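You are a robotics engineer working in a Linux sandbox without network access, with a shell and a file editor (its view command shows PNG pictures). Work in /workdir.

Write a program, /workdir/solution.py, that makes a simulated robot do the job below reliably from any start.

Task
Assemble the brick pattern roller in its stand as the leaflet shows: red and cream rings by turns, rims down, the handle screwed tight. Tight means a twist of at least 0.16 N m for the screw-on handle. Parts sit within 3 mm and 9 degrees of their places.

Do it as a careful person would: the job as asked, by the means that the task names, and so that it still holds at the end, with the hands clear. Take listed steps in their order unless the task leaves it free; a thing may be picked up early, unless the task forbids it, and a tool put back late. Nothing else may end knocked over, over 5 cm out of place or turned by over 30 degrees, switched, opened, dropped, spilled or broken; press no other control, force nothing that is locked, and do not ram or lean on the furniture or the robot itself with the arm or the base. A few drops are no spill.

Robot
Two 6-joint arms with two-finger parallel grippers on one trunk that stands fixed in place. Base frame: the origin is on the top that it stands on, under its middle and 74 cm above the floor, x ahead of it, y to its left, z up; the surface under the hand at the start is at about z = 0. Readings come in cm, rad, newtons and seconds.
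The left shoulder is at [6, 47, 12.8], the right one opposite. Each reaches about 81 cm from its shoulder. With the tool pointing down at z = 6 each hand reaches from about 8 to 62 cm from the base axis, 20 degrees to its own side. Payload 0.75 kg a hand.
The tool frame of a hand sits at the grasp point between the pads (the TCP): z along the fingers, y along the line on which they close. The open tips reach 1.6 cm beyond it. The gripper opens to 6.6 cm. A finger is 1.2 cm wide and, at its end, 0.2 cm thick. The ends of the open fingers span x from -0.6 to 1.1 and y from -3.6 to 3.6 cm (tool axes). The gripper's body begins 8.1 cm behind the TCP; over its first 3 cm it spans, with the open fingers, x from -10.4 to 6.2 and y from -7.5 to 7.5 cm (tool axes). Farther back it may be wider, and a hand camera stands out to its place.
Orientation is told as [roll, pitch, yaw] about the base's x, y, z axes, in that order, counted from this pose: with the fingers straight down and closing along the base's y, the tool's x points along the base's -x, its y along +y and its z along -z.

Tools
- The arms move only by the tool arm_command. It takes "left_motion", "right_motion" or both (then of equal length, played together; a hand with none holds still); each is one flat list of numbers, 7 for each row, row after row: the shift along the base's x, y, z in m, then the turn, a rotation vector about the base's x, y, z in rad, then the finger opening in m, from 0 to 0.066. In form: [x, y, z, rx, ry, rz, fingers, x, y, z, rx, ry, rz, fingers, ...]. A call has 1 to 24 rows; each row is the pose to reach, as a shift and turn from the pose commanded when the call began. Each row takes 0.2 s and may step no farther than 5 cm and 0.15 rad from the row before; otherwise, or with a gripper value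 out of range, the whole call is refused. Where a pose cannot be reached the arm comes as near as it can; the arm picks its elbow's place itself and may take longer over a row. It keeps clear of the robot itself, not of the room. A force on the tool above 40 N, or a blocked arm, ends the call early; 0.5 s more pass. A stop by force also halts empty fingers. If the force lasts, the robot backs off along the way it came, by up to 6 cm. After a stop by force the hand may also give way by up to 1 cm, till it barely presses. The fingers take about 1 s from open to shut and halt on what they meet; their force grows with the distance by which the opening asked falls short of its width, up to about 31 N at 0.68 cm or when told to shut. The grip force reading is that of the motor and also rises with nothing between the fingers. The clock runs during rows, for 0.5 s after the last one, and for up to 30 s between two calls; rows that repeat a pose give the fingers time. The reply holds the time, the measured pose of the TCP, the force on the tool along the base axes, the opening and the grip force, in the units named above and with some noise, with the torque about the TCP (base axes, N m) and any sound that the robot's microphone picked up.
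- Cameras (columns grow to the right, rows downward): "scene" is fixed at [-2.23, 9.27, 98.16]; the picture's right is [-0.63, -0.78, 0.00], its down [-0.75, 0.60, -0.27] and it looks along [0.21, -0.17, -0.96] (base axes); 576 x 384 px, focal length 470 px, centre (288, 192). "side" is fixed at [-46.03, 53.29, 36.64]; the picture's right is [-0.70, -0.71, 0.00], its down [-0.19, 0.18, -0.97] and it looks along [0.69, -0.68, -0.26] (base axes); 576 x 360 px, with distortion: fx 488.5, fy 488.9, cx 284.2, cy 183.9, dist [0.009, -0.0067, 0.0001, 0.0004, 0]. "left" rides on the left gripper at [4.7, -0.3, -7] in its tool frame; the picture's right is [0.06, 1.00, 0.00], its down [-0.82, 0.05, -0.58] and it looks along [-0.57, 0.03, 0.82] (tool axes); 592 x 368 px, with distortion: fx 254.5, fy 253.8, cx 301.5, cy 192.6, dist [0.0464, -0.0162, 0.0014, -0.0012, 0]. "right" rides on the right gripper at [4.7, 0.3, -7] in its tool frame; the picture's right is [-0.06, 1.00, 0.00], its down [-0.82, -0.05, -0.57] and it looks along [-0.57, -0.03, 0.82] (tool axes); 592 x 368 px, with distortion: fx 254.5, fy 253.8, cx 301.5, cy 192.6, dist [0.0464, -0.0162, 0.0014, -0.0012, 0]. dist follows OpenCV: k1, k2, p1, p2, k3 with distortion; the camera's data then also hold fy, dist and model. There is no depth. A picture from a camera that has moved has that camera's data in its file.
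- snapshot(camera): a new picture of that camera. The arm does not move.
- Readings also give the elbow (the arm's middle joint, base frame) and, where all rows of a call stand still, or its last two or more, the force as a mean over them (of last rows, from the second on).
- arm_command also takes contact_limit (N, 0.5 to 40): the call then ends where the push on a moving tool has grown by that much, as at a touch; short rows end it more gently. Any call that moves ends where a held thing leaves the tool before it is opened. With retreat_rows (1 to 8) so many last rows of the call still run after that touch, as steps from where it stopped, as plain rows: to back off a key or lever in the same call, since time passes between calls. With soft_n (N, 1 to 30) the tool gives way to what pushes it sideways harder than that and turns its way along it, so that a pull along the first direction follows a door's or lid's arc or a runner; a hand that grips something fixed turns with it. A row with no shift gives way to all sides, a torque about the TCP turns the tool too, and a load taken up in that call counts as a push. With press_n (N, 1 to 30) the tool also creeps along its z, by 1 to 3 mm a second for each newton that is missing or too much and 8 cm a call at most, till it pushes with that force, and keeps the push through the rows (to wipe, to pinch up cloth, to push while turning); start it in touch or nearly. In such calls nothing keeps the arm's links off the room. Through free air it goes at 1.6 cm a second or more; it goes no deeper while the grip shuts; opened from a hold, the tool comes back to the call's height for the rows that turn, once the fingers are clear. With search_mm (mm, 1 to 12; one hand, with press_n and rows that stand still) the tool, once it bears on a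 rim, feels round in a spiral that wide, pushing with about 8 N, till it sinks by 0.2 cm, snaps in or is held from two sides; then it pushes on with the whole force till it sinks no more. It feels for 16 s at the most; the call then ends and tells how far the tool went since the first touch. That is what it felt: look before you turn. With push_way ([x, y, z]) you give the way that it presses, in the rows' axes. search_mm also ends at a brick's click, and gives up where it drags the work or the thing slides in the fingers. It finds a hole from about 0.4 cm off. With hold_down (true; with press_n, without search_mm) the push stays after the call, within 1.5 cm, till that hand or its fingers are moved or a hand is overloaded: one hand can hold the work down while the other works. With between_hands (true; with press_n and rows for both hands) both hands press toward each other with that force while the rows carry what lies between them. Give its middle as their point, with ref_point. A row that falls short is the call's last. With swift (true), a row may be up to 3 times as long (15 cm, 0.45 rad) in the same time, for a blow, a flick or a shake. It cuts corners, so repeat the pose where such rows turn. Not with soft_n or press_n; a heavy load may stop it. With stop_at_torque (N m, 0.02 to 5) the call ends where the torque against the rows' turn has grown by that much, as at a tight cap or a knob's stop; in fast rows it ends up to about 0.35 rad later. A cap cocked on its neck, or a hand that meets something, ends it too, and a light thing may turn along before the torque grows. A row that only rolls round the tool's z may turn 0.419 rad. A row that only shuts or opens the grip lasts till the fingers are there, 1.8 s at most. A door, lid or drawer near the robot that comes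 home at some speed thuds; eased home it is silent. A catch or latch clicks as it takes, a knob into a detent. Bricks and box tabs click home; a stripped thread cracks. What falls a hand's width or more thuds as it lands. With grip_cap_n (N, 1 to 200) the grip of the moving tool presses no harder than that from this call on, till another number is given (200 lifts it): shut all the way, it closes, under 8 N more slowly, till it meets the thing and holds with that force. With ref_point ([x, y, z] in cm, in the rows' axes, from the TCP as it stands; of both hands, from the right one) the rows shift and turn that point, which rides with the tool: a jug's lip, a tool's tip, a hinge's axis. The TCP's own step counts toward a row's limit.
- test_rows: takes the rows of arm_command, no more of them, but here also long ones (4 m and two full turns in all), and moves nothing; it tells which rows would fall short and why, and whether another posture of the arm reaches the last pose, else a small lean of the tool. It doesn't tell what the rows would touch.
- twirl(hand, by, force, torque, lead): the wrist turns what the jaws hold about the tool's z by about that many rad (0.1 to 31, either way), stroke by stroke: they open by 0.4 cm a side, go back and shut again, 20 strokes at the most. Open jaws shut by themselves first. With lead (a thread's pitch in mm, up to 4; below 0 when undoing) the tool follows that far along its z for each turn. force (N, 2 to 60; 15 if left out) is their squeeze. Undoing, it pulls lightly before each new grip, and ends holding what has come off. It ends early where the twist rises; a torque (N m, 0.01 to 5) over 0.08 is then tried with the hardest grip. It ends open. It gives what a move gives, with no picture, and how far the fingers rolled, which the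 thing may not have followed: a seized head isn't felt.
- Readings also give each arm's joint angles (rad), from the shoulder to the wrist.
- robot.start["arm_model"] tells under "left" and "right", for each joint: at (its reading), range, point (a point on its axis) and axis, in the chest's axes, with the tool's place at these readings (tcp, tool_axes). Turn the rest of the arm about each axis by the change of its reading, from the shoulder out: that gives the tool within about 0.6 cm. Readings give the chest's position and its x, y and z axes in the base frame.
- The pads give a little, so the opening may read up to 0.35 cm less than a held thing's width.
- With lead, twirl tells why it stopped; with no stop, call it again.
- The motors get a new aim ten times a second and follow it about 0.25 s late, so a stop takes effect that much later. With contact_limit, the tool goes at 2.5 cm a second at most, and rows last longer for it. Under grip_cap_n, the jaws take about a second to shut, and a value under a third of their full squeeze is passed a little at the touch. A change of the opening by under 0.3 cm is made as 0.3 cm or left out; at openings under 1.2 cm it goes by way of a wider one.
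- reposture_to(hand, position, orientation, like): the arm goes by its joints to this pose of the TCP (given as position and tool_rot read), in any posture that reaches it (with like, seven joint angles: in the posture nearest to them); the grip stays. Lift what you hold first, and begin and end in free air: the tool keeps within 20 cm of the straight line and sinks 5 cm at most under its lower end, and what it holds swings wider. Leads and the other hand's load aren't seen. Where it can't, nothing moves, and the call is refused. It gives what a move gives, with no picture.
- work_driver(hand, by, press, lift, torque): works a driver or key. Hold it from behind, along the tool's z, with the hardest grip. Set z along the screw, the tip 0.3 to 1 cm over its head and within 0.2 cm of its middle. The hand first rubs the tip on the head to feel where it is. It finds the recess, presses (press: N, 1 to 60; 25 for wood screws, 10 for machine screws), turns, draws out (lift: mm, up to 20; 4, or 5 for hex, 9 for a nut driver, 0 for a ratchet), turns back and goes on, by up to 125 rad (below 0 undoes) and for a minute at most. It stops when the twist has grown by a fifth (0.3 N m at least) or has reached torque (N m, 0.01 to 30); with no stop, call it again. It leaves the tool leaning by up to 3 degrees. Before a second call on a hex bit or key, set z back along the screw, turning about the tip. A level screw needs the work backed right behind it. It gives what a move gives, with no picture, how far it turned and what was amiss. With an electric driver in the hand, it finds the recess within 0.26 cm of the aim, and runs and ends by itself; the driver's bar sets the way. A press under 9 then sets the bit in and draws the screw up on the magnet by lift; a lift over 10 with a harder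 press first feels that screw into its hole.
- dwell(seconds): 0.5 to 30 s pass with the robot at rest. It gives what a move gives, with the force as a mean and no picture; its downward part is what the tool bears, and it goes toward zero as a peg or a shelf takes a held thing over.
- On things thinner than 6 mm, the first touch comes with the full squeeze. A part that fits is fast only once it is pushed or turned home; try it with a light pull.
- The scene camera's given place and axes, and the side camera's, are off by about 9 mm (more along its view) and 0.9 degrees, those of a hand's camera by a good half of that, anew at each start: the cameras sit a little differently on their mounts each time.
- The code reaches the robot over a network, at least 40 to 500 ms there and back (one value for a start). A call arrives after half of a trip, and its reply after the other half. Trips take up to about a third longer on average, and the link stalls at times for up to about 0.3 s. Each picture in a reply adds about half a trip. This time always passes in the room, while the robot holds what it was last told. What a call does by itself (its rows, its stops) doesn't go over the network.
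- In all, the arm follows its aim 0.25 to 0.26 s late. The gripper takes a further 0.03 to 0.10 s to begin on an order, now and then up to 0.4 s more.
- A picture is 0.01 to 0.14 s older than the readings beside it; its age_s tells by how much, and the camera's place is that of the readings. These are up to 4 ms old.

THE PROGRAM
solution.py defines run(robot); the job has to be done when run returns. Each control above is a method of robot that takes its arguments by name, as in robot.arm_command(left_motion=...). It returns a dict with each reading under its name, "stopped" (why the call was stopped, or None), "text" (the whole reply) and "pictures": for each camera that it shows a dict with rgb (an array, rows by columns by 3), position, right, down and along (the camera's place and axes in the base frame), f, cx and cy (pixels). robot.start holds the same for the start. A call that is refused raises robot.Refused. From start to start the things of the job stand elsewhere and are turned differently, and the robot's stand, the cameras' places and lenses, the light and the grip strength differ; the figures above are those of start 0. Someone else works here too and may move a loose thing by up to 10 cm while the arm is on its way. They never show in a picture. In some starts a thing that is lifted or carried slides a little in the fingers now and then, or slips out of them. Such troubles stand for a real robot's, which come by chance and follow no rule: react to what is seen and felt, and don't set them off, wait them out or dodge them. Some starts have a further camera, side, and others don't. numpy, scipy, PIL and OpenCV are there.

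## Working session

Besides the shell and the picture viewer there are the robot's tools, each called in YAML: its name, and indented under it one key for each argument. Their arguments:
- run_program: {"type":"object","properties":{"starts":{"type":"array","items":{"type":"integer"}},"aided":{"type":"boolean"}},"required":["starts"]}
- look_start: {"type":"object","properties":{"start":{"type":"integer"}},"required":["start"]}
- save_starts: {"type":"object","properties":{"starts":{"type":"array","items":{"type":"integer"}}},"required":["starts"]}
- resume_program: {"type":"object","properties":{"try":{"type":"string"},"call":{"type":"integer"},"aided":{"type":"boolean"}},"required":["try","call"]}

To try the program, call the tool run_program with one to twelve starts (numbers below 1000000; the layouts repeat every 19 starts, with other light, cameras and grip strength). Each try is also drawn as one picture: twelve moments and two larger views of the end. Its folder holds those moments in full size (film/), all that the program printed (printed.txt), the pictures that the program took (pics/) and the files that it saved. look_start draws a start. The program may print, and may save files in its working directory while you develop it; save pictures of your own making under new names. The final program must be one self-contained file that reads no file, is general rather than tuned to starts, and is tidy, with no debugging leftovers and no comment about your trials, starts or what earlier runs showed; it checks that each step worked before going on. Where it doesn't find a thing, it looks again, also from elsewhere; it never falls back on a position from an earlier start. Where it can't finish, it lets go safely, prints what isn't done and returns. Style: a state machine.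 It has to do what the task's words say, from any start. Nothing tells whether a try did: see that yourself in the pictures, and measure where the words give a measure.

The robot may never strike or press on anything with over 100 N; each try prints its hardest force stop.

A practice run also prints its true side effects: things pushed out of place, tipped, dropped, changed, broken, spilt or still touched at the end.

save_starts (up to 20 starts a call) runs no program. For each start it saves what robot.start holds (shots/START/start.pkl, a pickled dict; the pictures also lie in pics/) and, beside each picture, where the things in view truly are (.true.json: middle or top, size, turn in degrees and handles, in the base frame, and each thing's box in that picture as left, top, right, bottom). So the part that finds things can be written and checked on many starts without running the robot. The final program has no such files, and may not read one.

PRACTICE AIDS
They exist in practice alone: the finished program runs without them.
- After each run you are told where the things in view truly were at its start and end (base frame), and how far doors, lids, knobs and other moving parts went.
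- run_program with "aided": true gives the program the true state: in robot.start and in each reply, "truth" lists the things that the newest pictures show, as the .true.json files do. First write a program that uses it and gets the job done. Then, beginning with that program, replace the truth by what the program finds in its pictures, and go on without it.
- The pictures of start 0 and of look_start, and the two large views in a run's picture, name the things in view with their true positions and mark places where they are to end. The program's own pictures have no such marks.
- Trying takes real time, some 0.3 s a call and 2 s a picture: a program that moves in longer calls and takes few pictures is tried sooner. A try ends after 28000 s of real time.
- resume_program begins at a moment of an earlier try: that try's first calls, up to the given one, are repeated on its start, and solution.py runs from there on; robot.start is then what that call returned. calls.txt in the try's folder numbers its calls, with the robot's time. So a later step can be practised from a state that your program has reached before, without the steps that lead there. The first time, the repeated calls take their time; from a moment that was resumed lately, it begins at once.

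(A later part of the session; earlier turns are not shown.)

```bash
cd /workdir; cat src/job.py
```

```text
from planner import *

STEPS = [AXLE, DISC] + 3 * [RED_RING, CREAM_RING] + [DISC, HANDLE]
PATIENCE = 10         # setbacks allowed for one part
DEAR = 12             # a plan that costs more is too cramped: the part is first laid down elsewhere
LOOSE = np.array((0.4, 0.4, 0.4, 0.02, 0.02, 0.03))
THREAD = 0.55         # how high above its seat the handle rests on the stud (cm)
FIRST_TURN = 0.8      # how far it is turned before the hand first lets go (rad)
TIGHT = 0.28          # twist to reach (N m): the 0.16 asked for, and a margin for the wrist's friction
MOST_TURNS = 9        # the thread has about six
PUSH = 0.35           # how far below the handle the hand aims while it turns it (cm)

# Where a hand looks on its tour: the share of the way from its board to the stand, cm farther ahead,
# and the hand's lean sideways, lean forward, roll and distance.
TOUR = [(0.2, 0, (0, 0, 0, 30)), (0.2, 0, (0.35, -0.2, 0.9, 27)), (-0.4, 16, (0, 0, 0, 30)), (0.0, 14, (0, -0.1, 0, 30)),
        (0.7, 14, (0, 0, 0, 30)), (0.5, 0, (-0.35, 0.1, -0.9, 29)), (0.9, 0, (0, 0.4, 0, 30)), (0.9, 0, (0.3, 0, -0.7, 27)),
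        (0.6, 0, (-0.3, -0.2, 0.6, 27))]


def fuse(sights):
    """The best step from several measured ones with their information, and its doubt sideways (cm)."""
    scatter = np.linalg.inv(sum(information for _, information in sights) + 0.01 * np.eye(6))
    return scatter @ sum(information @ step for step, information in sights), np.sqrt(np.trace(scatter[:2, :2]))


class Job:
    """The state machine. Each state is a method that returns the name of the next state."""

    def __init__(self, robot):
        self.link = Link(robot)
        self.arms = [Arm(self.link, "left"), Arm(self.link, "right")]
        self.world = World(self.arms)
        self.survey, self.planner = Survey(self.world), Planner(self.world)
        self.done, self.released, self.threaded, self.tight, self.setbacks = 0, False, False, False, []
        self.arm, self.plan, self.shifting, self.part, self.turn = self.arms[0], None, False, None, 0.0
        self.roller = self.watched_from = self.scene_pose = self.stroke_end = self.stroke = None

    def run(self, state="get_bearings"):
        while state:
            checkpoint(self, state)  # DEV
            state = getattr(self, state)()

    def trouble(self, what, state):
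        """Note a setback, and name the state that deals with it."""
        arm = self.arm
        if arm.load and arm.width < EMPTY:
            what = "the %s slipped out of the fingers" % arm.load.kind.name
            state = "check" if norm((arm.tool @ arm.hold - self.seat()[0])[:2, 3]) < 2 else "look_round"
            self.let_go()
        self.setbacks.append(what)
        log('TROUBLE', what, '->', state)  # DEV
        return state if len(self.setbacks) <= PATIENCE else "give_up"

    # Looking round

    def park(self, arm):
        return np.abs(arm.posture - PARKED).max() < 0.15 or self.world.travel(arm, PARKED)

    def view(self, arm, target, wish, **options):
        """A list of the view (arm, joint readings, picture) of a point, if the arm gets there. After setbacks it
        looks from a little elsewhere each time."""
        wish = wish + CHANCE.normal(size=4) * (0.15, 0.15, 0.4, 1.5) * (len(self.setbacks) > 1)
        posture = self.world.viewpoint(arm, target, wish, floor=LOOKING_FLOOR)
        arm.opening = OPEN
        if posture is None or not self.world.travel(arm, posture, LOOKING_FLOOR):
            return []
        return [(arm, arm.reading, arm.picture(**options))]

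    def tour(self, arm, **options):
        board = min(self.world.all(BOARD), key=lambda t: norm(t.pose[:3, 3] - arm.chain.shoulder))
        ends = np.array([board.pose[:3, 3], self.world.one(STAND).pose[:3, 3]])
        views = sum((self.view(arm, (1 - share, share) @ ends + (ahead, 0, 0), wish, **options) for share, ahead, wish in TOUR), [])
        self.park(arm)
        return views

    def overview(self, finder):
        """Have the finder look at the scene camera's picture, and if that fails, also at pictures from the free
        hands. Gives the scene's picture if it succeeds."""
        for arm in (self.arm, self.world.mate(self.arm)):
            self.park(arm)
        scene = self.link.picture("scene")
        if self.scene_pose is not None:
            scene.pose = self.scene_pose
        if finder([scene]):
            return scene
        pictures = [scene]
        for arm in (arm for arm in self.arms if arm.load is None):
            for share in (0.4, 0.1):
                target = np.array([22, share * arm.chain.shoulder[1], 0])
                pictures += [picture for _, _, picture in self.view(arm, target, (0, 0, 0, 40))]
            self.park(arm)
        return scene if finder(pictures) else None

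    def get_bearings(self):
        """Find the furniture and calibrate the arms and the cameras on it."""
        for arm in self.arms if not self.setbacks else ():
            arm.slide(raised(arm.tool, 4))
            arm.swing(PARKED)
            arm.find_waist_limit()
        scene = self.overview(self.survey.furniture)
        if scene is None:
            return self.trouble("the boards or the stand are not to be seen", "get_bearings")
        views = [view for arm in self.arms for view in self.tour(arm, hide_fingers=False)]
        dump('survey', dict(start=self.link.robot.start))  # DEV
        if not Calibration(self.world).run(views):
            return self.trouble("the hands' cameras showed too little", "get_bearings")
        align(scene, self.world.all(BOARD, STAND), (1, 1, 1, 0.015, 0.015, 0.015))
        self.scene_pose = scene.pose
        return self.take_stock([picture for _, _, picture in views], scene)

    def look_round(self):
        """Find everything anew."""
        before, work = self.world.one(STAND).pose, self.work()[1:]
        scene = self.overview(self.survey.furniture)
        for thing in work:
            thing.pose = self.world.one(STAND).pose @ inv(before) @ thing.pose
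        self.world.things += [thing for thing in work if thing not in self.world.things]
        if scene is None:
            return self.trouble("the boards or the stand are not to be seen", "look_round")
        pictures = [picture for arm in self.arms for _, _, picture in self.tour(arm)]
        for thing in self.world.all(BOARD, STAND):
            pose = best_fit(nearest(pictures, thing) + [scene], thing.shape, thing.pose, np.array(FLAT), tries=4)[0]
            if thing.kind is STAND:
                self.move_work(pose)
            thing.pose = pose
        return self.take_stock(pictures, scene)

    def take_stock(self, pictures, scene):
        """Find the loose parts. For those that the tour didn't show, look where the scene camera suggests."""
        self.survey.leaflet(pictures + [scene])
        self.survey.holder(pictures)
        missing = self.survey.parts(pictures, STEPS[self.done + self.threaded:])
        for kind in dict.fromkeys(missing):
            for pose in self.survey.guesses([scene], kind, 2):
                arm = min(self.arms, key=lambda arm: norm(pose[:3, 3] - arm.chain.shoulder))
                self.park(self.world.mate(arm))
                for roll in (-0.5, 0.5):
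                    pictures += [picture for _, _, picture in self.view(arm, pose[:3, 3], (0, 0, roll, 26))]
        missing = self.survey.parts(pictures, missing)
        compare(self)  # DEV
        return "check" if self.released and STEPS[self.done] in missing else "choose"

    def find_stand(self):
        """Find the stand anew, with the part still in the hand."""
        def finder(pictures):
            stands = self.survey.plates(pictures, STAND, 1, self.world.all(BOARD))
            for stand in stands:
                self.move_work(stand.pose)
            return bool(stands)

        return "carry" if self.overview(finder) else self.trouble("the stand is not to be seen", "find_stand")

    # The work

    def work(self):
        """The stand and what is mounted on it."""
        return [self.world.one(STAND)] + [self.roller] * bool(self.done) + [self.part] * self.threaded

    def move_work(self, pose):
        """Take note of a new pose of the stand."""
        shift = pose @ inv(self.world.one(STAND).pose)
        for thing in self.work():
            thing.pose = shift @ thing.pose

    def seat(self):
        """The pose in which the next part is to sit, and how high above it the part is clear of the work."""
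        if not self.done:
            return self.world.one(STAND).pose @ frame(SOCKET_FLOOR * UP), SOCKET_TOP - SOCKET_FLOOR
        height = COLLAR_TOP + sum(kind.height for kind in STEPS[1:self.done])
        return self.roller.pose @ frame(height * UP), AXLE.height - height

    def routes(self):
        """The poses [station, route] that the next part may go through: above the work, then seated, and for
        the handle a first turn."""
        (seat, clear), handle = self.seat(), STEPS[self.done] is HANDLE
        turns = np.arange(24) * np.pi / 12 if handle else np.arange(4) * QUARTER
        stations = [(clear + 3, 0), (0, 0)] + [(0, -FIRST_TURN)] * handle
        return np.array([seat @ upright(0, 0, height, turns + turn) for height, turn in stations])

    # Taking a part

    def choose(self):
        """Choose the next part, the hand for it and the hold."""
        if self.threaded:
            return "take_handle"
        kind = STEPS[self.done]
        parts = self.world.all(kind)
        plans = [self.planner.transfer(part, HOLDS[kind], self.routes()) for part in parts]
        self.released, self.shifting = False, not any(plan.cost < (np.inf if self.setbacks else DEAR) for plan in plans)
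        if self.shifting:
            plans = [self.planner.transfer(part, SHIFTING_HOLDS[kind]) for part in parts]
        if not any(np.isfinite(plan.cost) for plan in plans):
            return self.trouble("no %s is within sight and reach" % kind.name, "look_round")
        self.plan = min(plans, key=lambda plan: plan.cost)
        return "pick"

    def reach(self, plan):
        """Bring the open fingers round a part, looking at it twice on the way, and shut them. None if that
        worked, else the state to go on in."""
        arm, part, pictures = plan.arm, plan.part, []
        log('plan', part.kind.name, '%.1f' % plan.cost, arm.side, 'lean', round(np.degrees(np.arccos(-plan.hold[2, 2]))), part.pose[:3, 3], plan.posture)  # DEV
        self.arm, self.part, arm.grasp, arm.opening = arm, part, plan.grasp, plan.grasp.opening
        if not (self.park(self.world.mate(arm)) and self.world.travel(arm, plan.posture)):
            return self.trouble("the way to the %s is blocked" % part.kind.name, "look_round")
        for back in (2.5, 0):
            before = part.pose
            pictures.append(arm.picture())
            merit = self.survey.refine(pictures, part, np.array((0.3, 0.3, 0.3, 0.04, 0.04)))
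            log('look', part.kind.name, '%.2f %.2f' % (merit, part.support), step_between(before, part.pose))  # DEV
            show('pick', pictures[-1], (part.shape, part.pose, self.world.screens(part))); compare(self, [part])  # DEV
            if merit < 0.8 or abs(step_between(before, part.pose)[5]) > 0.25:
                arm.back_off(2.5 - back)
                return self.trouble("the %s is not as it was seen" % part.kind.name, "look_round" if merit < 0.8 else "choose")
            (arm.settle if back else arm.slide)(part.pose @ inv(plan.hold) @ frame(-back * UP))
        log('at grasp', step_between(part.pose @ inv(plan.hold), arm.tool))  # DEV
        arm.grip(0)
        log('gripped', arm.width)  # DEV
        if abs(arm.width + 0.1 - plan.grasp.width) > 0.35:
            arm.grip(plan.grasp.opening)
            arm.back_off(APPROACH)
            return self.trouble("the fingers missed the %s" % part.kind.name, "look_round")
        arm.hold = inv(arm.tool) @ part.pose
        if part.kind not in WASHERS:
            arm.hold = arm.hold @ upright(0, 0, 0, wrap(np.arctan2(arm.hold[1, 1], arm.hold[1, 0]), QUARTER))
        return None

    def pick(self):
        failure = self.reach(self.plan)
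        if failure:
            return failure
        arm, part, (seat, clear) = self.arm, self.part, self.seat()
        offset, arm.load = (inv(seat) @ part.pose)[:3, 3], part
        arm.slide(raised(arm.tool, max(LIFT, (clear + 1.5 - offset[2]) * (norm(offset[:2]) < 2))))
        if self.look_at_load() is None:
            return self.trouble("the %s is not to be seen in the fingers" % part.kind.name, "set_down")
        return self.trouble("the %s lay awkwardly" % part.kind.name, "set_down") if self.shifting else "carry"

    def look_at_load(self):
        """Take a picture and see in it how the part lies in the fingers. None if it doesn't show the part."""
        arm, part = self.arm, self.part
        picture = arm.picture()
        pose, support, _ = seek([picture], part.shape, arm.tool @ arm.hold, np.repeat((0.2, 0.05), 3))
        log('in hand %.2f' % support, step_between(arm.hold, inv(arm.tool) @ pose), 'width', arm.width)  # DEV
        if support < 0.5: show('hand', picture, (part.shape, pose))  # DEV
        if support < 0.3 or arm.width < EMPTY:
            return None
        part.pose, arm.hold = pose, inv(arm.tool) @ pose
        return picture

    def set_down(self):
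        """Lay the held part on a free place, from which it can be taken to the work if there is one."""
        return "choose" if self.lay_aside() else self.trouble("the %s could not be laid down" % self.part.kind.name, "set_down")

    def lay_aside(self):
        arm, part, routes = self.arm, self.part, self.planner.spots(self.part)
        costs, postures = self.planner.route(arm, routes)
        costs += 0.05 * apart(routes[1], part.pose)
        options = []
        for route in CHANCE.permutation(np.flatnonzero(costs < costs.min() + 4))[:80]:
            part.pose = routes[1, route]
            options.append((costs[route] + min(self.planner.transfer(part, HOLDS[part.kind], self.routes()).cost, 100), route))
        log('spots', routes.shape[1], len(options), sorted(options)[:3], routes[1, min(options)[1]][:3, 2:].T if options else '')  # DEV
        if not (options and self.park(self.world.mate(arm)) and self.world.travel(arm, postures[min(options)[1], 0])):
            return False
        self.look_at_load()
        part.pose = routes[1, min(options)[1]]
        arm.slide(part.pose @ inv(arm.hold), free=False)
        self.let_go()
        return True

    def let_go(self):
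        self.arm.load = None
        self.arm.grip(self.arm.grasp.opening)
        self.arm.back_off(4)

    # Putting it on

    def carry(self):
        """Take the part to above the work, and the other hand to where it can watch."""
        arm, routes = self.arm, self.routes()
        costs, postures = self.planner.route(arm, routes)
        log('route', costs.min())  # DEV
        if not np.isfinite(costs.min()):
            return self.trouble("the %s can't be put on as it is held" % self.part.kind.name, "set_down")
        self.turn = yaw_of(inv(self.seat()[0]) @ routes[1, costs.argmin()])
        if not self.world.travel(arm, postures[costs.argmin(), 0]):
            return self.trouble("the way to the stand is blocked", "find_stand")
        self.watch(postures[costs.argmin()])
        return "insert"

    def watch(self, postures, round_by=0.0):
        """Take the free hand to where it sees the work from the side, clear of some postures of the other."""
        watcher, (seat, clear) = self.world.mate(self.arm), self.seat()
        wish = (0, 0.5, 0, 24) + CHANCE.normal(size=4) * (0.15, 0.15, 0.3, 1) * (len(self.setbacks) > 1)
        posture = self.world.viewpoint(watcher, raised(seat, clear - 1)[:3, 3], wish, round_by, floor=7, other=postures)
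        watcher.opening, self.watched_from = OPEN, round_by
        if posture is not None and np.abs(posture - watcher.posture).max() > 0.1:
            self.world.travel(watcher, posture)

    def side_picture(self):
        picture = self.world.mate(self.arm).picture()
        for hull in Fingers(self.arm.width).hulls():
            picture.block(carry(self.arm.tool, hull), 3)
        return picture

    def find_work(self, picture):
        """Fit the roller, or the bare stand, in one picture: its pose, its support and its information."""
        stand, screen = self.world.one(STAND), (self.part.shape, self.part.pose)
        whole = stand.shape.joined(self.roller.shape, SOCKET_FLOOR) if self.done else stand.shape
        pose, support, information = seek([picture], whole, stand.pose, LOOSE, [screen])
        log('  work %.2f' % support, step_between(stand.pose, pose))  # DEV
        self.shown = [(whole, pose, [screen])]  # DEV
        if self.done:
            pose, _, information = fit([picture], self.roller.shape, pose @ inv(stand.pose) @ self.roller.pose,
                                       (0.1, 0.1, 0.1, 0.015, 0.015, 0.03), [(stand.shape, pose), screen])
        return pose, support, information

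    def sight(self, picture):
        """The step from where the held part should be beside the work to where a picture shows it, and its
        information."""
        work, part = self.work()[-1], self.part
        pose, support, information = self.find_work(picture)
        expected = pose @ inv(work.pose) @ part.pose
        held, borne, own = seek([picture], part.shape, expected, LOOSE, [(work.shape, pose)])
        lever, ray = adjoint(inv(expected) @ pose), np.r_[(inv(expected) @ picture.pose)[:3, 3], 0, 0, 0]
        scatter = (np.linalg.inv(own) + lever @ np.linalg.inv(information) @ lever.T + np.outer(ray, ray) * 0.02 ** 2
                   + np.diag(np.repeat((0.03, 0.006), 3) ** 2))
        log('  sight %.2f %.2f' % (support, borne), step_between(expected, held), np.sqrt(np.diag(scatter)))  # DEV
        show('sight', picture, *self.shown, (part.shape, held, [(work.shape, pose)]))  # DEV
        return step_between(expected, held), np.linalg.inv(scatter) * (support > 0.45 and borne > 0.35)

    def sight_work(self):
        """Place the work anew by how both hands' cameras show it beside the held part; where that leaves doubt,
        the free hand also looks from another side. False if they don't show it."""
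        arm, part, own = self.arm, self.part, self.look_at_load()
        if own is None:
            return False
        sights = [self.sight(own), self.sight(self.side_picture())]
        if fuse(sights)[1] > 0.13:
            self.watch([arm.posture, arm.chain.posture(self.tool_at(0), arm.posture)], 0.9 - self.watched_from)
            sights.append(self.sight(self.side_picture()))
        step, doubt = fuse(sights)
        if doubt > 1 or arm.width < EMPTY:
            return False
        self.move_work(frame(-part.pose[:3, :3] @ step[:3]) @ self.world.one(STAND).pose)
        arm.hold = arm.hold @ frame(rotation=rot(step[3:]))
        log('fused', step, '%.2f' % doubt, 'offset', self.offset()); compare(self, [part, self.work()[-1]])  # DEV
        return True

    def tool_at(self, height, turn=0.0):
        return self.seat()[0] @ upright(0, 0, height, self.turn + turn) @ inv(self.arm.hold)

    def offset(self):
        """Where the held part is from its seat, in the seat's axes."""
        return step_between(self.seat()[0] @ upright(0, 0, 0, self.turn), self.arm.tool @ self.arm.hold)

    def insert(self):
        """Line the part up by sight, and lower it step by step while it follows."""
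        arm, name, clear, push = self.arm, self.part.kind.name, self.seat()[1], 0.0
        for gap in (1.2, 0.8):
            if not self.sight_work():
                return self.trouble("the work is not to be seen below the " + name, "find_stand")
            if not arm.settle(self.tool_at(clear + gap), 0.1):
                return self.trouble("the %s met something above the work" % name, "carry")
        if self.part.kind is HANDLE:
            return "start_thread"
        for height in np.unique(np.r_[clear - np.array([0.3, 0.8, 1.4, 2.0]), np.arange(clear - 3, 0.5, -1.5), 0].clip(0))[::-1]:
            arm.slide(self.tool_at(height - push), free=False)
            reached = self.offset()[2]
            push = np.clip(push + 0.7 * (reached - height), -0.4, 0.4)
            log('  lower %.1f' % height, self.offset(), self.link.readings[arm.side + '_wrist_force'])  # DEV
            if arm.width < EMPTY or reached > max(height + 0.6, clear - 1.6):
                arm.slide(self.tool_at(clear + 3), free=False)
                return self.trouble("the %s did not go on" % name, "carry")
            if reached > height + 0.6:
                break
        self.let_go()
        return "check"

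    def check(self):
        """See from the side whether the part that was let go is in its place."""
        self.watch([self.arm.posture])
        part, (seat, clear), picture = self.part, self.seat(), self.side_picture()
        work, part.pose, self.released = self.work()[bool(self.done)], seat @ upright(0, 0, 0, self.turn), True
        pose, support, _ = self.find_work(picture)
        picture.pose = work.pose @ inv(pose) @ picture.pose
        poses = seat @ upright(0, 0, np.arange(0, clear + 0.3, 0.2), self.turn)
        part.pose = poses[part.kind.pattern.score([picture], poses, 0.35, [(work.shape, work.pose)]).argmax()]
        merit = self.survey.refine([picture], part, np.array((0.1, 0.1, 0.3, 0.03, 0.03)))
        offset = inv(seat) @ part.pose
        log('check', part.kind.name, '%.2f %.2f %.2f' % (support, merit, part.support), offset[:3, 3], 'tilt %.1f' % np.degrees(tilt_of(offset)))  # DEV
        show('check', picture, (work.shape, work.pose, [(part.shape, part.pose)]), (part.shape, part.pose, [(work.shape, work.pose)])); compare(self, [part, work])  # DEV
        if support < 0.35:
            return self.trouble("the work is not to be seen", "check")
        if merit < 0.8 or offset[2, 3] < -0.5:
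            return self.trouble("the %s is not on the work" % part.kind.name, "look_round")
        self.released = False
        self.world.things = [thing for thing in self.world.things if thing is not part] + [part]
        if part.kind is HANDLE:
            self.threaded = True
            return "take_handle" if not self.tight else "finish" if offset[2, 3] < 0.4 else "give_up"
        if offset[2, 3] > 0.4 or tilt_of(offset) > 0.15:
            self.plan, self.shifting = self.planner.transfer(part, HOLDS[part.kind], self.routes()), False
            return self.trouble("the %s is stuck on its way" % part.kind.name, "pick" if self.plan.arm else "check")
        part.pose = seat
        if self.done:
            self.roller.shape = self.roller.shape.joined(part.shape, (inv(self.roller.pose) @ seat)[2, 3])
            self.world.things.remove(part)
        else:
            self.roller = part
        self.done, self.setbacks = self.done + 1, []
        return "choose"

    # Screwing the handle on

    def arc(self, end, start, stop, push):
        """Postures that turn the held handle between two angles, counted from a pose of it."""
        postures = [self.arm.posture]
        for turn in np.linspace(start, stop, int(abs(stop - start) / 0.095) + 2)[1:]:
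            postures.append(self.arm.chain.posture(end @ upright(0, 0, -push, turn) @ inv(self.arm.hold), postures[-1]))
        return postures[1:]

    def start_thread(self):
        arm, (seat, clear) = self.arm, self.seat()
        for height in (clear + 0.2, THREAD - PUSH - 0.15):
            arm.slide(self.tool_at(height), free=False)
            log('  lower %.1f' % height, self.offset(), self.link.readings[arm.side + '_wrist_force'])  # DEV
        if not arm.follow(self.arc(seat @ upright(0, 0, THREAD, self.turn), 0, -FIRST_TURN, PUSH + 0.15), free=False):
            arm.slide(raised(arm.tool, 3), free=False)
            return self.trouble("the handle did not turn on the stud", "carry")
        self.turn -= FIRST_TURN
        log('  turned', self.offset(), self.link.readings[arm.side + '_wrist_force']); self.side_picture(); compare(self, [self.part, self.roller])  # DEV
        self.let_go()
        return "check"

    def take_handle(self):
        """Take the handle anew, with the hand and the hold that turn it best."""
        handle = self.part
        plan, end, self.stroke = self.planner.strokes(handle)
        if not np.isfinite(plan.cost):
            return self.trouble("neither hand can turn the handle", "look_round")
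        handle.pose = upright(*handle.pose[:3, 3], end + self.stroke - (end + self.stroke - yaw_of(handle.pose)) % QUARTER)
        first = plan.arm.chain.posture(handle.pose @ inv(plan.hold) @ frame(-APPROACH * UP), plan.posture)
        failure = self.reach(plan._replace(posture=first))
        if failure:
            return failure
        middle = handle.kind.height / 2 * UP
        self.arm.hold, self.stroke_end = plan.hold, upright(*(carry(handle.pose, [middle])[0] - middle), end)
        return "screw"

    def angle(self):
        """How much of a stroke is left."""
        return self.stroke / 2 + wrap(yaw_of(inv(self.stroke_end) @ self.arm.tool @ self.arm.hold) - self.stroke / 2)

    def screw(self):
        """Turn the handle stroke by stroke, and in small steps once the twist rises, till it is tight."""
        arm, angle, turned, small_steps, idle = self.arm, self.angle(), 0.0, 0, [0.0]
        while turned < 2 * np.pi * MOST_TURNS and small_steps < 14 and not self.tight:
            if angle < 0.03:
                arm.grip(arm.grasp.opening)
                arm.follow(self.arc(self.stroke_end, angle, self.stroke, 0))
                arm.grip(0)
                angle = self.stroke
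                if abs(arm.width + 0.1 - arm.grasp.width) > 0.35:
                    break
            goal = max(0, angle - (0.07 if small_steps else QUARTER))
            limit = {} if small_steps else {"stop_at_torque": 0.2}
            free = arm.follow(self.arc(self.stroke_end, angle, goal, PUSH), free=False, **limit)
            goal = goal if free else self.angle()
            turned, angle, twist = turned + angle - goal, goal, arm.twist / arm.hold[2, 2]
            rise = twist - np.median(idle)
            small_steps, self.tight = (small_steps + 1) * (not free or rise > 0.1), rise > TIGHT
            idle += [twist] * (not small_steps)
            log('stroke %.2f turns %.2f' % (angle, turned / 2 / np.pi), free, 'twist %.3f rise %.3f' % (twist, rise), step_between(self.stroke_end @ upright(0, 0, 0, angle), arm.tool @ arm.hold), arm.width, self.link.readings[arm.side + '_wrist_force']); truths(self)  # DEV
        self.let_go()
        self.turn = yaw_of(inv(self.seat()[0]) @ self.stroke_end) + angle
        return "check" if self.tight else self.trouble("the handle did not come tight", "check")

    # Ending

    def finish(self):
        for arm in (self.arm, self.world.mate(self.arm)):
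            self.park(arm)
        print("The roller is assembled, and its handle is tight.")

    def give_up(self):
        """Let go safely, and tell what is not done."""
        arm = self.arm
        if arm.load and not self.lay_aside() and self.world.travel(arm, self.plan.posture):
            arm.back_off(-APPROACH)
        if not arm.opening:
            self.let_go()
        for arm in (arm, self.world.mate(arm)):
            self.park(arm)
        left = ["put on the " + kind.name for kind in STEPS[self.done + self.threaded:]] + ["screw the handle tight"]
        print("Stopped: %s. Not done: %s." % ((self.setbacks or ["the handle is not seated"])[-1], ", ".join(left)))


def run(robot):
    Job(robot).run()
```

```bash
cd /workdir; cat src/geom.py src/shapes.py src/kinds.py src/kinematics.py
```

```text
import itertools
import re
from collections import namedtuple

import cv2
import numpy as np
from scipy.optimize import least_squares
from scipy.spatial.transform import Rotation

UP = np.array([0.0, 0.0, 1.0])
DOWNWARD = np.diag([-1.0, 1.0, -1.0])
QUARTER = np.pi / 2


def rot(vector):
    """Rotation matrix of a rotation vector (or a stack of them)."""
    return Rotation.from_rotvec(np.array(vector, float)).as_matrix()


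def about(axis, angle):
    """Rotation (or a stack of them) about the x, y or z axis, given as 0, 1 or 2."""
    matrix, i, j = np.tile(np.eye(3), np.shape(angle) + (1, 1)), (axis + 1) % 3, (axis + 2) % 3
    matrix[..., i, i] = matrix[..., j, j] = np.cos(angle)
    matrix[..., j, i], matrix[..., i, j] = np.sin(angle), -np.sin(angle)
    return matrix


def about_y(angle):
    return about(1, angle)


def about_z(angle):
    return about(2, angle)


def combinations(*values):
    """One flat array for each list of values, which together run through all their combinations."""
    return [v.ravel() for v in np.meshgrid(*values, indexing="ij")]


def rotvec(matrix):
    """Rotation vector of a rotation matrix."""
    return Rotation.from_matrix(matrix[..., :3, :3]).as_rotvec()


def log(*a): pass  # DEV


def frame(position=(0, 0, 0), rotation=None):
    """A 4 x 4 pose (or a stack of them) from a position (cm) and a rotation matrix."""
    pose = np.tile(np.eye(4), np.shape(position)[:-1] + (1, 1))
    pose[..., :3, 3] = position
    if rotation is not None:
        pose[..., :3, :3] = rotation[..., :3, :3]
    return pose


def upright(x, y, z, yaw):
    return frame(np.stack(np.broadcast_arrays(x, y, z, yaw)[:3], -1), about_z(yaw))


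def raised(pose, height):
    return frame((0, 0, height)) @ pose


def inv(pose):
    return np.linalg.inv(pose)


def carry(pose, points):
    return np.asarray(points, float) @ np.swapaxes(pose[..., :3, :3], -1, -2) + pose[..., None, :3, 3]


def nudge(pose, step):
    """The pose, shifted by step[:3] and turned by step[3:] in its own axes."""
    return pose @ frame(step[..., :3], rot(step[..., 3:]))


def step_between(a, b):
    """The step that nudges pose a into pose b."""
    d = inv(a) @ b
    return np.concatenate([d[..., :3, 3], rotvec(d)], -1)


def unit(vector):
    return np.asarray(vector, float) / (np.linalg.norm(vector) + 1e-12)


def skew(v):
    return np.array([[0, -v[2], v[1]], [v[2], 0, -v[0]], [-v[1], v[0], 0]])


def adjoint(pose):
    """Maps a step of a frame, placed at pose in a parent, to the same motion as a step of the parent."""
    r = pose[:3, :3]
    return np.block([[r, skew(pose[:3, 3]) @ r], [np.zeros((3, 3)), r]])


def norm(vectors):
    return np.linalg.norm(vectors, axis=-1)


def apart(a, b):
    """Distance between the origins of two poses."""
    return norm(a[..., :3, 3] - b[..., :3, 3])


def wrap(angle, period=2 * np.pi):
    return (angle + period / 2) % period - period / 2


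def yaw_of(pose):
    return np.arctan2(pose[1, 0] - pose[0, 1], pose[0, 0] + pose[1, 1])


def tilt_of(pose):
    return np.arccos(np.clip(pose[2, 2], -1, 1))


def axes_from(z, x):
    """Rotation with the given z axis and an x axis as near to x as can be."""
    z = unit(z)
    y = unit(np.cross(z, x))
    return np.column_stack([np.cross(y, z), y, z])
from geom import *

SQUARE, ROUND = "square", "round"


class Shape:
    """The edges of a part that is built of square and round pieces along its z axis.

    A piece is (kind, profile); a profile runs through (half width, z) points with the material on its
    left: outward along the bottom, up the side, inward along the top and down into a hole. A third
    number gives the weight of the edge at that point. bore is the half width of a square hole to look into.
    """

    def __init__(self, pieces, spacing=0.2, aspect=1.0, bore=0.0):
        self.pieces, self.spacing, self.rows, self.cylinders, self.solids = pieces, spacing, [], [], []
        self.stretch, self.bore = np.array([aspect, 1.0, 1.0]), bore
        for kind, profile in pieces:
            self._add_piece(kind, [(p + (1.0,))[:3] for p in profile])
        rows = np.vstack(self.rows)
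        self.points, self.tangents = rows[:, :3] * self.stretch, rows[:, 3:6]
        self.normals, self.weights = (rows[:, 6:9], rows[:, 9:12]), rows[:, 12]
        self.low, self.high = self.points.min(0), self.points.max(0)

    def joined(self, other, height):
        """This shape together with another that sits at a height on the same axis."""
        return Shape(self.pieces + [(kind, [(p[0], p[1] + height) + p[2:] for p in profile]) for kind, profile in other.pieces])

    def _add_piece(self, kind, profile):
        normals = [unit((b[1] - a[1], a[0] - b[0])) for a, b in zip(profile, profile[1:])]
        for (half, z, weight), before, after in zip(profile[1:], normals, normals[1:] + normals[-1:]):
            if half > 0 and weight > 0:
                self._add_rim(kind, half, z, before, after, weight)
        for a, b, normal in zip(profile, profile[1:], normals):
            if b[1] <= a[1]:
                continue
            self.solids.append((kind, min(a[0], b[0]) - 0.03, a[1] + 0.02, b[1] - 0.02))
            if kind == ROUND:
                self.cylinders.append((a[0], b[0], a[1], b[1]))
                continue
            for turn in (rot((0, 0, k * np.pi / 2)) for k in range(4)):
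                ends = [turn @ (p[0], p[0], p[1]) for p in (a, b)]
                self._add_line(*ends, turn @ (normal[0], 0, normal[1]), turn @ (0, normal[0], normal[1]), 1.0)

    def _add_rim(self, kind, half, z, before, after, weight):
        if kind == SQUARE:
            for turn in (rot((0, 0, k * np.pi / 2)) for k in range(4)):
                self._add_line(turn @ (half, -half, z), turn @ (half, half, z),
                               turn @ (before[0], 0, before[1]), turn @ (after[0], 0, after[1]), weight)
            return
        angles = np.linspace(0, 2 * np.pi, max(12, int(2 * np.pi * half / self.spacing)), endpoint=False)
        c, s, one = np.cos(angles), np.sin(angles), np.ones_like(angles)
        self.rows.append(np.column_stack([
            half * c, half * s, z * one, -s, c, 0 * one, before[0] * c, before[0] * s, before[1] * one,
            after[0] * c, after[0] * s, after[1] * one, weight * one]))

    def _add_line(self, a, b, first, second, weight):
        count = int(np.linalg.norm(b - a) / self.spacing)
        if count:
            share = ((np.arange(count) + 0.75) / (count + 0.5))[:, None]
            rest = np.tile(np.r_[unit(b - a), first, second, weight], (count, 1))
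            self.rows.append(np.hstack([a + share * (b - a), rest]))

    def hides(self, points, eye, margin=0.0):
        """Which of the points (in the shape's frame) the shape covers, seen from eye."""
        points = points / self.stretch
        rays = eye / self.stretch - points
        rays[np.abs(rays) < 1e-9] = 1e-9
        hidden = np.zeros(len(points), bool)
        in_bore = (np.abs(points[:, :2]).max(1) < self.bore) * ((np.sign(rays) * self.bore - points) / rays)[:, :2].min(1)
        for kind, half, z0, z1 in self.solids:
            half += margin
            cuts = (np.array([[z0 - margin], [z1 + margin]]) - points[:, 2]) / rays[:, 2]
            near, far = np.maximum(cuts.min(0), in_bore), np.minimum(cuts.max(0), 1)
            if kind == SQUARE:
                for k in (0, 1):
                    cuts = (np.array([[-half], [half]]) - points[:, k]) / rays[:, k]
                    near, far = np.maximum(near, cuts.min(0)), np.minimum(far, cuts.max(0))
            else:
                a = (rays[:, :2] ** 2).sum(1)
                middle = -(rays[:, :2] * points[:, :2]).sum(1) / a
                room = middle ** 2 - ((points[:, :2] ** 2).sum(1) - half ** 2) / a
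                reach = np.sqrt(np.maximum(room, 0))
                near, far = np.maximum(near, middle - reach), np.minimum(far, middle + reach)
            hidden |= far > near + 1e-6
        return hidden

    def distance(self, points):
        """How far each point (in the shape's frame) lies outside the shape."""
        result = np.full(points.shape[:-1], np.inf)
        x, y, z = np.abs(points[..., 0]), np.abs(points[..., 1]), points[..., 2]
        for kind, half, z0, z1 in self.solids:
            gaps = [x - half * self.stretch[0], y - half] if kind == SQUARE else [np.hypot(x, y) - half]
            gaps = np.array(gaps + [np.maximum(z0 - z, z - z1)])
            result = np.minimum(result, np.linalg.norm(np.maximum(gaps, 0), axis=0) + np.minimum(gaps.max(0), 0))
        return result

    def outline(self, eye):
        """Points, tangents and weights of the edges that show from eye (in the shape's frame)."""
        rays = eye - self.points
        rays /= np.linalg.norm(rays, axis=1)[:, None]
        facing = np.maximum(*((rays * n).sum(1) for n in self.normals)) > 0.05
        points, tangents, weights = [self.points[facing]], [self.tangents[facing]], [self.weights[facing]]
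        distance, bearing = np.hypot(eye[0], eye[1]), np.arctan2(eye[1], eye[0])
        for r0, r1, z0, z1 in self.cylinders:
            count = int((z1 - z0) / self.spacing)
            if not count or distance < 1.3 * max(r0, r1):
                continue
            share = (np.arange(count) + 0.5) / count
            radius = r0 + share * (r1 - r0)
            for side in (-1, 1):
                angle = bearing + side * np.arccos(r0 / distance)
                points.append(np.column_stack([radius * np.cos(angle), radius * np.sin(angle),
                                               z0 + share * (z1 - z0)]))
                tangents.append(np.tile(UP, (count, 1)))
                weights.append(np.ones(count))
        points, tangents, weights = np.vstack(points), np.vstack(tangents), np.concatenate(weights)
        seen = ~self.hides(points, eye)
        return points[seen], tangents[seen], weights[seen]
from vision import *


class Kind:
    """What a sort of thing looks like. Its frame has z along its axis, from its foot; sizes are in cm."""

    def __init__(self, name, height, radius, shape, *pattern):
        self.name, self.height, self.radius, self.shape, self.pattern = name, height, radius, shape, Pattern(*pattern)


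def washer(name, colour, height, radius, rim):
    side = [(0, 0), (rim, 0), (rim, 0.12, 0), (radius, 0.12, 0)] if rim > radius else [(0, 0), (radius, 0)]
    shape = Shape([(ROUND, side + [(radius, height), (0, height)]),
                   (SQUARE, [(1.2, height), (0.835, height, 0.7), (0.73, height - 0.13, 0.7), (0.73, 0.14), (0.835, 0, 0)])],
                  bore=0.8)
    return Kind(name, height, rim, shape, loop_rows(radius - height / 2, height / 2, 0.57 * height, 0.6, colour, 12),
                loop_rows(0.9, height, 0, 0.5, colour, 4, -1))


RED_RING = washer("red ring", RED, 1.1, 2.25, 2.37)
CREAM_RING = washer("cream ring", CREAM, 1.1, 2.25, 2.37)
DISC = washer("end disc", BLACK, 0.9, 2.41, 2.41)
WASHERS = (RED_RING, CREAM_RING, DISC)

SOCKET_FLOOR, SOCKET_TOP, HOLDER_FLOOR, BOARD_TOP = 1.8, 5.0, 1.0, 0.8
COLLAR_TOP, SHAFT_TOP, STUD_FOOT = 5.5, 13.5, 13.75

STAND = Kind("stand", SOCKET_TOP, 9.2, Shape([(SQUARE, [
    (0, 0), (6.44, 0, 0), (6.44, 1.2), (2.11, 1.2, 0), (2.11, SOCKET_TOP), (1.14, SOCKET_TOP),
    (1.1, SOCKET_TOP - 0.015, 0)])], 0.25),
    plate_rows(5.95, 5.95, 0.55, 0.6, 2.0, GREEN, 6))
AXLE = Kind("axle", 14.6, 1.5, Shape([
    (SQUARE, [(0, 0), (1.05, 0), (1.05, 5.0, 0)]),
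    (ROUND, [(0, 5.0), (1.5, 5.0), (1.5, COLLAR_TOP), (0, COLLAR_TOP)]),
    (SQUARE, [(0, COLLAR_TOP), (0.7, COLLAR_TOP, 0), (0.7, SHAFT_TOP), (0.48, STUD_FOOT), (0, STUD_FOOT)]),
    (ROUND, [(0, STUD_FOOT), (0.38, STUD_FOOT, 0), (0.38, 14.6), (0, 14.6)])]),
    rod_rows(0.0, 5.0, 1.15, WOOD, 5), loop_rows(0.4, 0.6, 0.8, 0.8, WOOD, 4), rod_rows(5.5, 13.6, 0.8, STEEL, 4))
HANDLE = Kind("handle", 5.5, 1.45, Shape([
    (ROUND, [(0, 0), (1.35, 0), (1.35, 1.05), (0, 1.05)]),
    (SQUARE, [(0, 1.05), (1.06, 1.05), (1.06, 5.38), (0, 5.38)])]),
    rod_rows(1.2, 5.5, 1.15, WOOD, 3), rod_rows(0.0, 1.0, 1.3, STEEL, 1), loop_rows(0.4, 5.0, 0.8, 0.8, WOOD, 4))
BOARD = Kind("board", BOARD_TOP, 16.1, Shape([(SQUARE, [(0, 0), (9.5, 0, 0.3), (9.5, BOARD_TOP), (0, BOARD_TOP)])],
                                             0.4, 26 / 19),
             plate_rows(12.6, 9.1, 0.4, 0.45, 2.5, WOOD, 8))
HOLDER = Kind("holder", 3.8, 3.3, Shape([(SQUARE, [(0, BOARD_TOP), (2.29, BOARD_TOP), (2.29, 3.8), (0, 3.8)])], 0.3),
              rod_rows(BOARD_TOP, 3.8, 2.5, WOOD, 2))
HOLDER_ON_BOARD = frame((6, -4, 0))
LEAFLET = Kind("leaflet", 0.0, 26.0, Shape([(SQUARE, [(0, -0.6), (15.2, -0.6, 0), (15.2, 0), (0, 0)])], 0.5, 21 / 15.2),
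               plate_rows(21, 15.2, 0, 0, 0.7, WHITE, 10))
LEAFLET_ON_TABLE = frame((7.6, 0, 13.3), axes_from((-0.866, 0, 0.5), (0, -1, 0)))
from geom import *

JOINTS = [0, 1, 3, 4, 5, 6]


class Chain:
    """An arm's waist, shoulder, elbow and three wrist joints. Works on one posture or on many at once."""

    def __init__(self, model, chest):
        points, tcp = np.array(model["point"])[JOINTS], np.array(model["tcp"])
        axes, at = np.array(model["axis"])[JOINTS], np.array(model["at"])[JOINTS]
        self.limits = np.array(model["range"])[JOINTS] + (0.08, -0.08)
        self.sense = np.sign(axes[0, 2])
        self.shoulder = points[1] + chest
        self.upper = (points[2] - points[1]) @ about_z(self.sense * at[0]) @ about_y(at[1])
        self.fore, self.hand = np.linalg.norm(points[4] - points[2]), np.linalg.norm(tcp - points[4])

    def links(self, q):
        """The elbow, the wrist and the tool's pose."""
        waist = about_z(self.sense * q[..., 0])
        elbow = self.shoulder + waist @ about_y(q[..., 1]) @ self.upper
        fore = waist @ about_y(q[..., 1] + q[..., 2])
        wrist = elbow + self.fore * fore[..., 2]
        axes = fore @ about_z(self.sense * q[..., 3]) @ about_y(q[..., 4]) @ about_z(self.sense * q[..., 5])
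        return elbow, wrist, frame(wrist + self.hand * axes[..., 2], axes)

    def tool(self, q):
        return self.links(q)[2]

    def solve(self, pose):
        """The two postures (wrist bent either way) that reach a pose, and the room left in the arm's reach."""
        to_wrist = pose[..., :3, 3] - self.hand * pose[..., :3, 2] - self.shoulder
        heading = np.arctan2(to_wrist[..., 1], to_wrist[..., 0])
        distance, upper = np.linalg.norm(to_wrist, axis=-1), np.linalg.norm(self.upper)
        bend = np.arccos(np.clip((distance ** 2 - upper ** 2 - self.fore ** 2) / (2 * upper * self.fore), -1, 1))
        lean = np.arccos(to_wrist[..., 2] / distance) - np.arctan2(self.fore * np.sin(bend),
                                                                    upper + self.fore * np.cos(bend))
        crank = np.arctan2(self.upper[0], self.upper[2])
        rest = np.swapaxes(about_z(heading) @ about_y(lean + bend), -1, -2) @ pose[..., :3, :3]
        postures = []
        for way in (1, -1):
            first = np.arctan2(way * rest[..., 1, 2], way * rest[..., 0, 2])
            last = np.arctan2(way * rest[..., 2, 1], -way * rest[..., 2, 0])
            pitch = way * np.arccos(np.clip(rest[..., 2, 2], -1, 1))
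            postures.append(np.stack([self.sense * heading, lean - crank, bend + crank,
                                      self.sense * first, pitch, self.sense * last], -1))
        return np.array(postures), upper + self.fore - distance

    def posture(self, pose, like):
        """The posture for one pose that is nearest to another."""
        postures = like + wrap(self.solve(pose)[0] - like)
        return postures[np.abs(postures - like).sum(1).argmin()]

    def slack(self, q):
        """How far (rad) the posture is from the nearest end of a joint's usable range."""
        return np.minimum(q - self.limits[:, 0], self.limits[:, 1] - q).min(-1)
```

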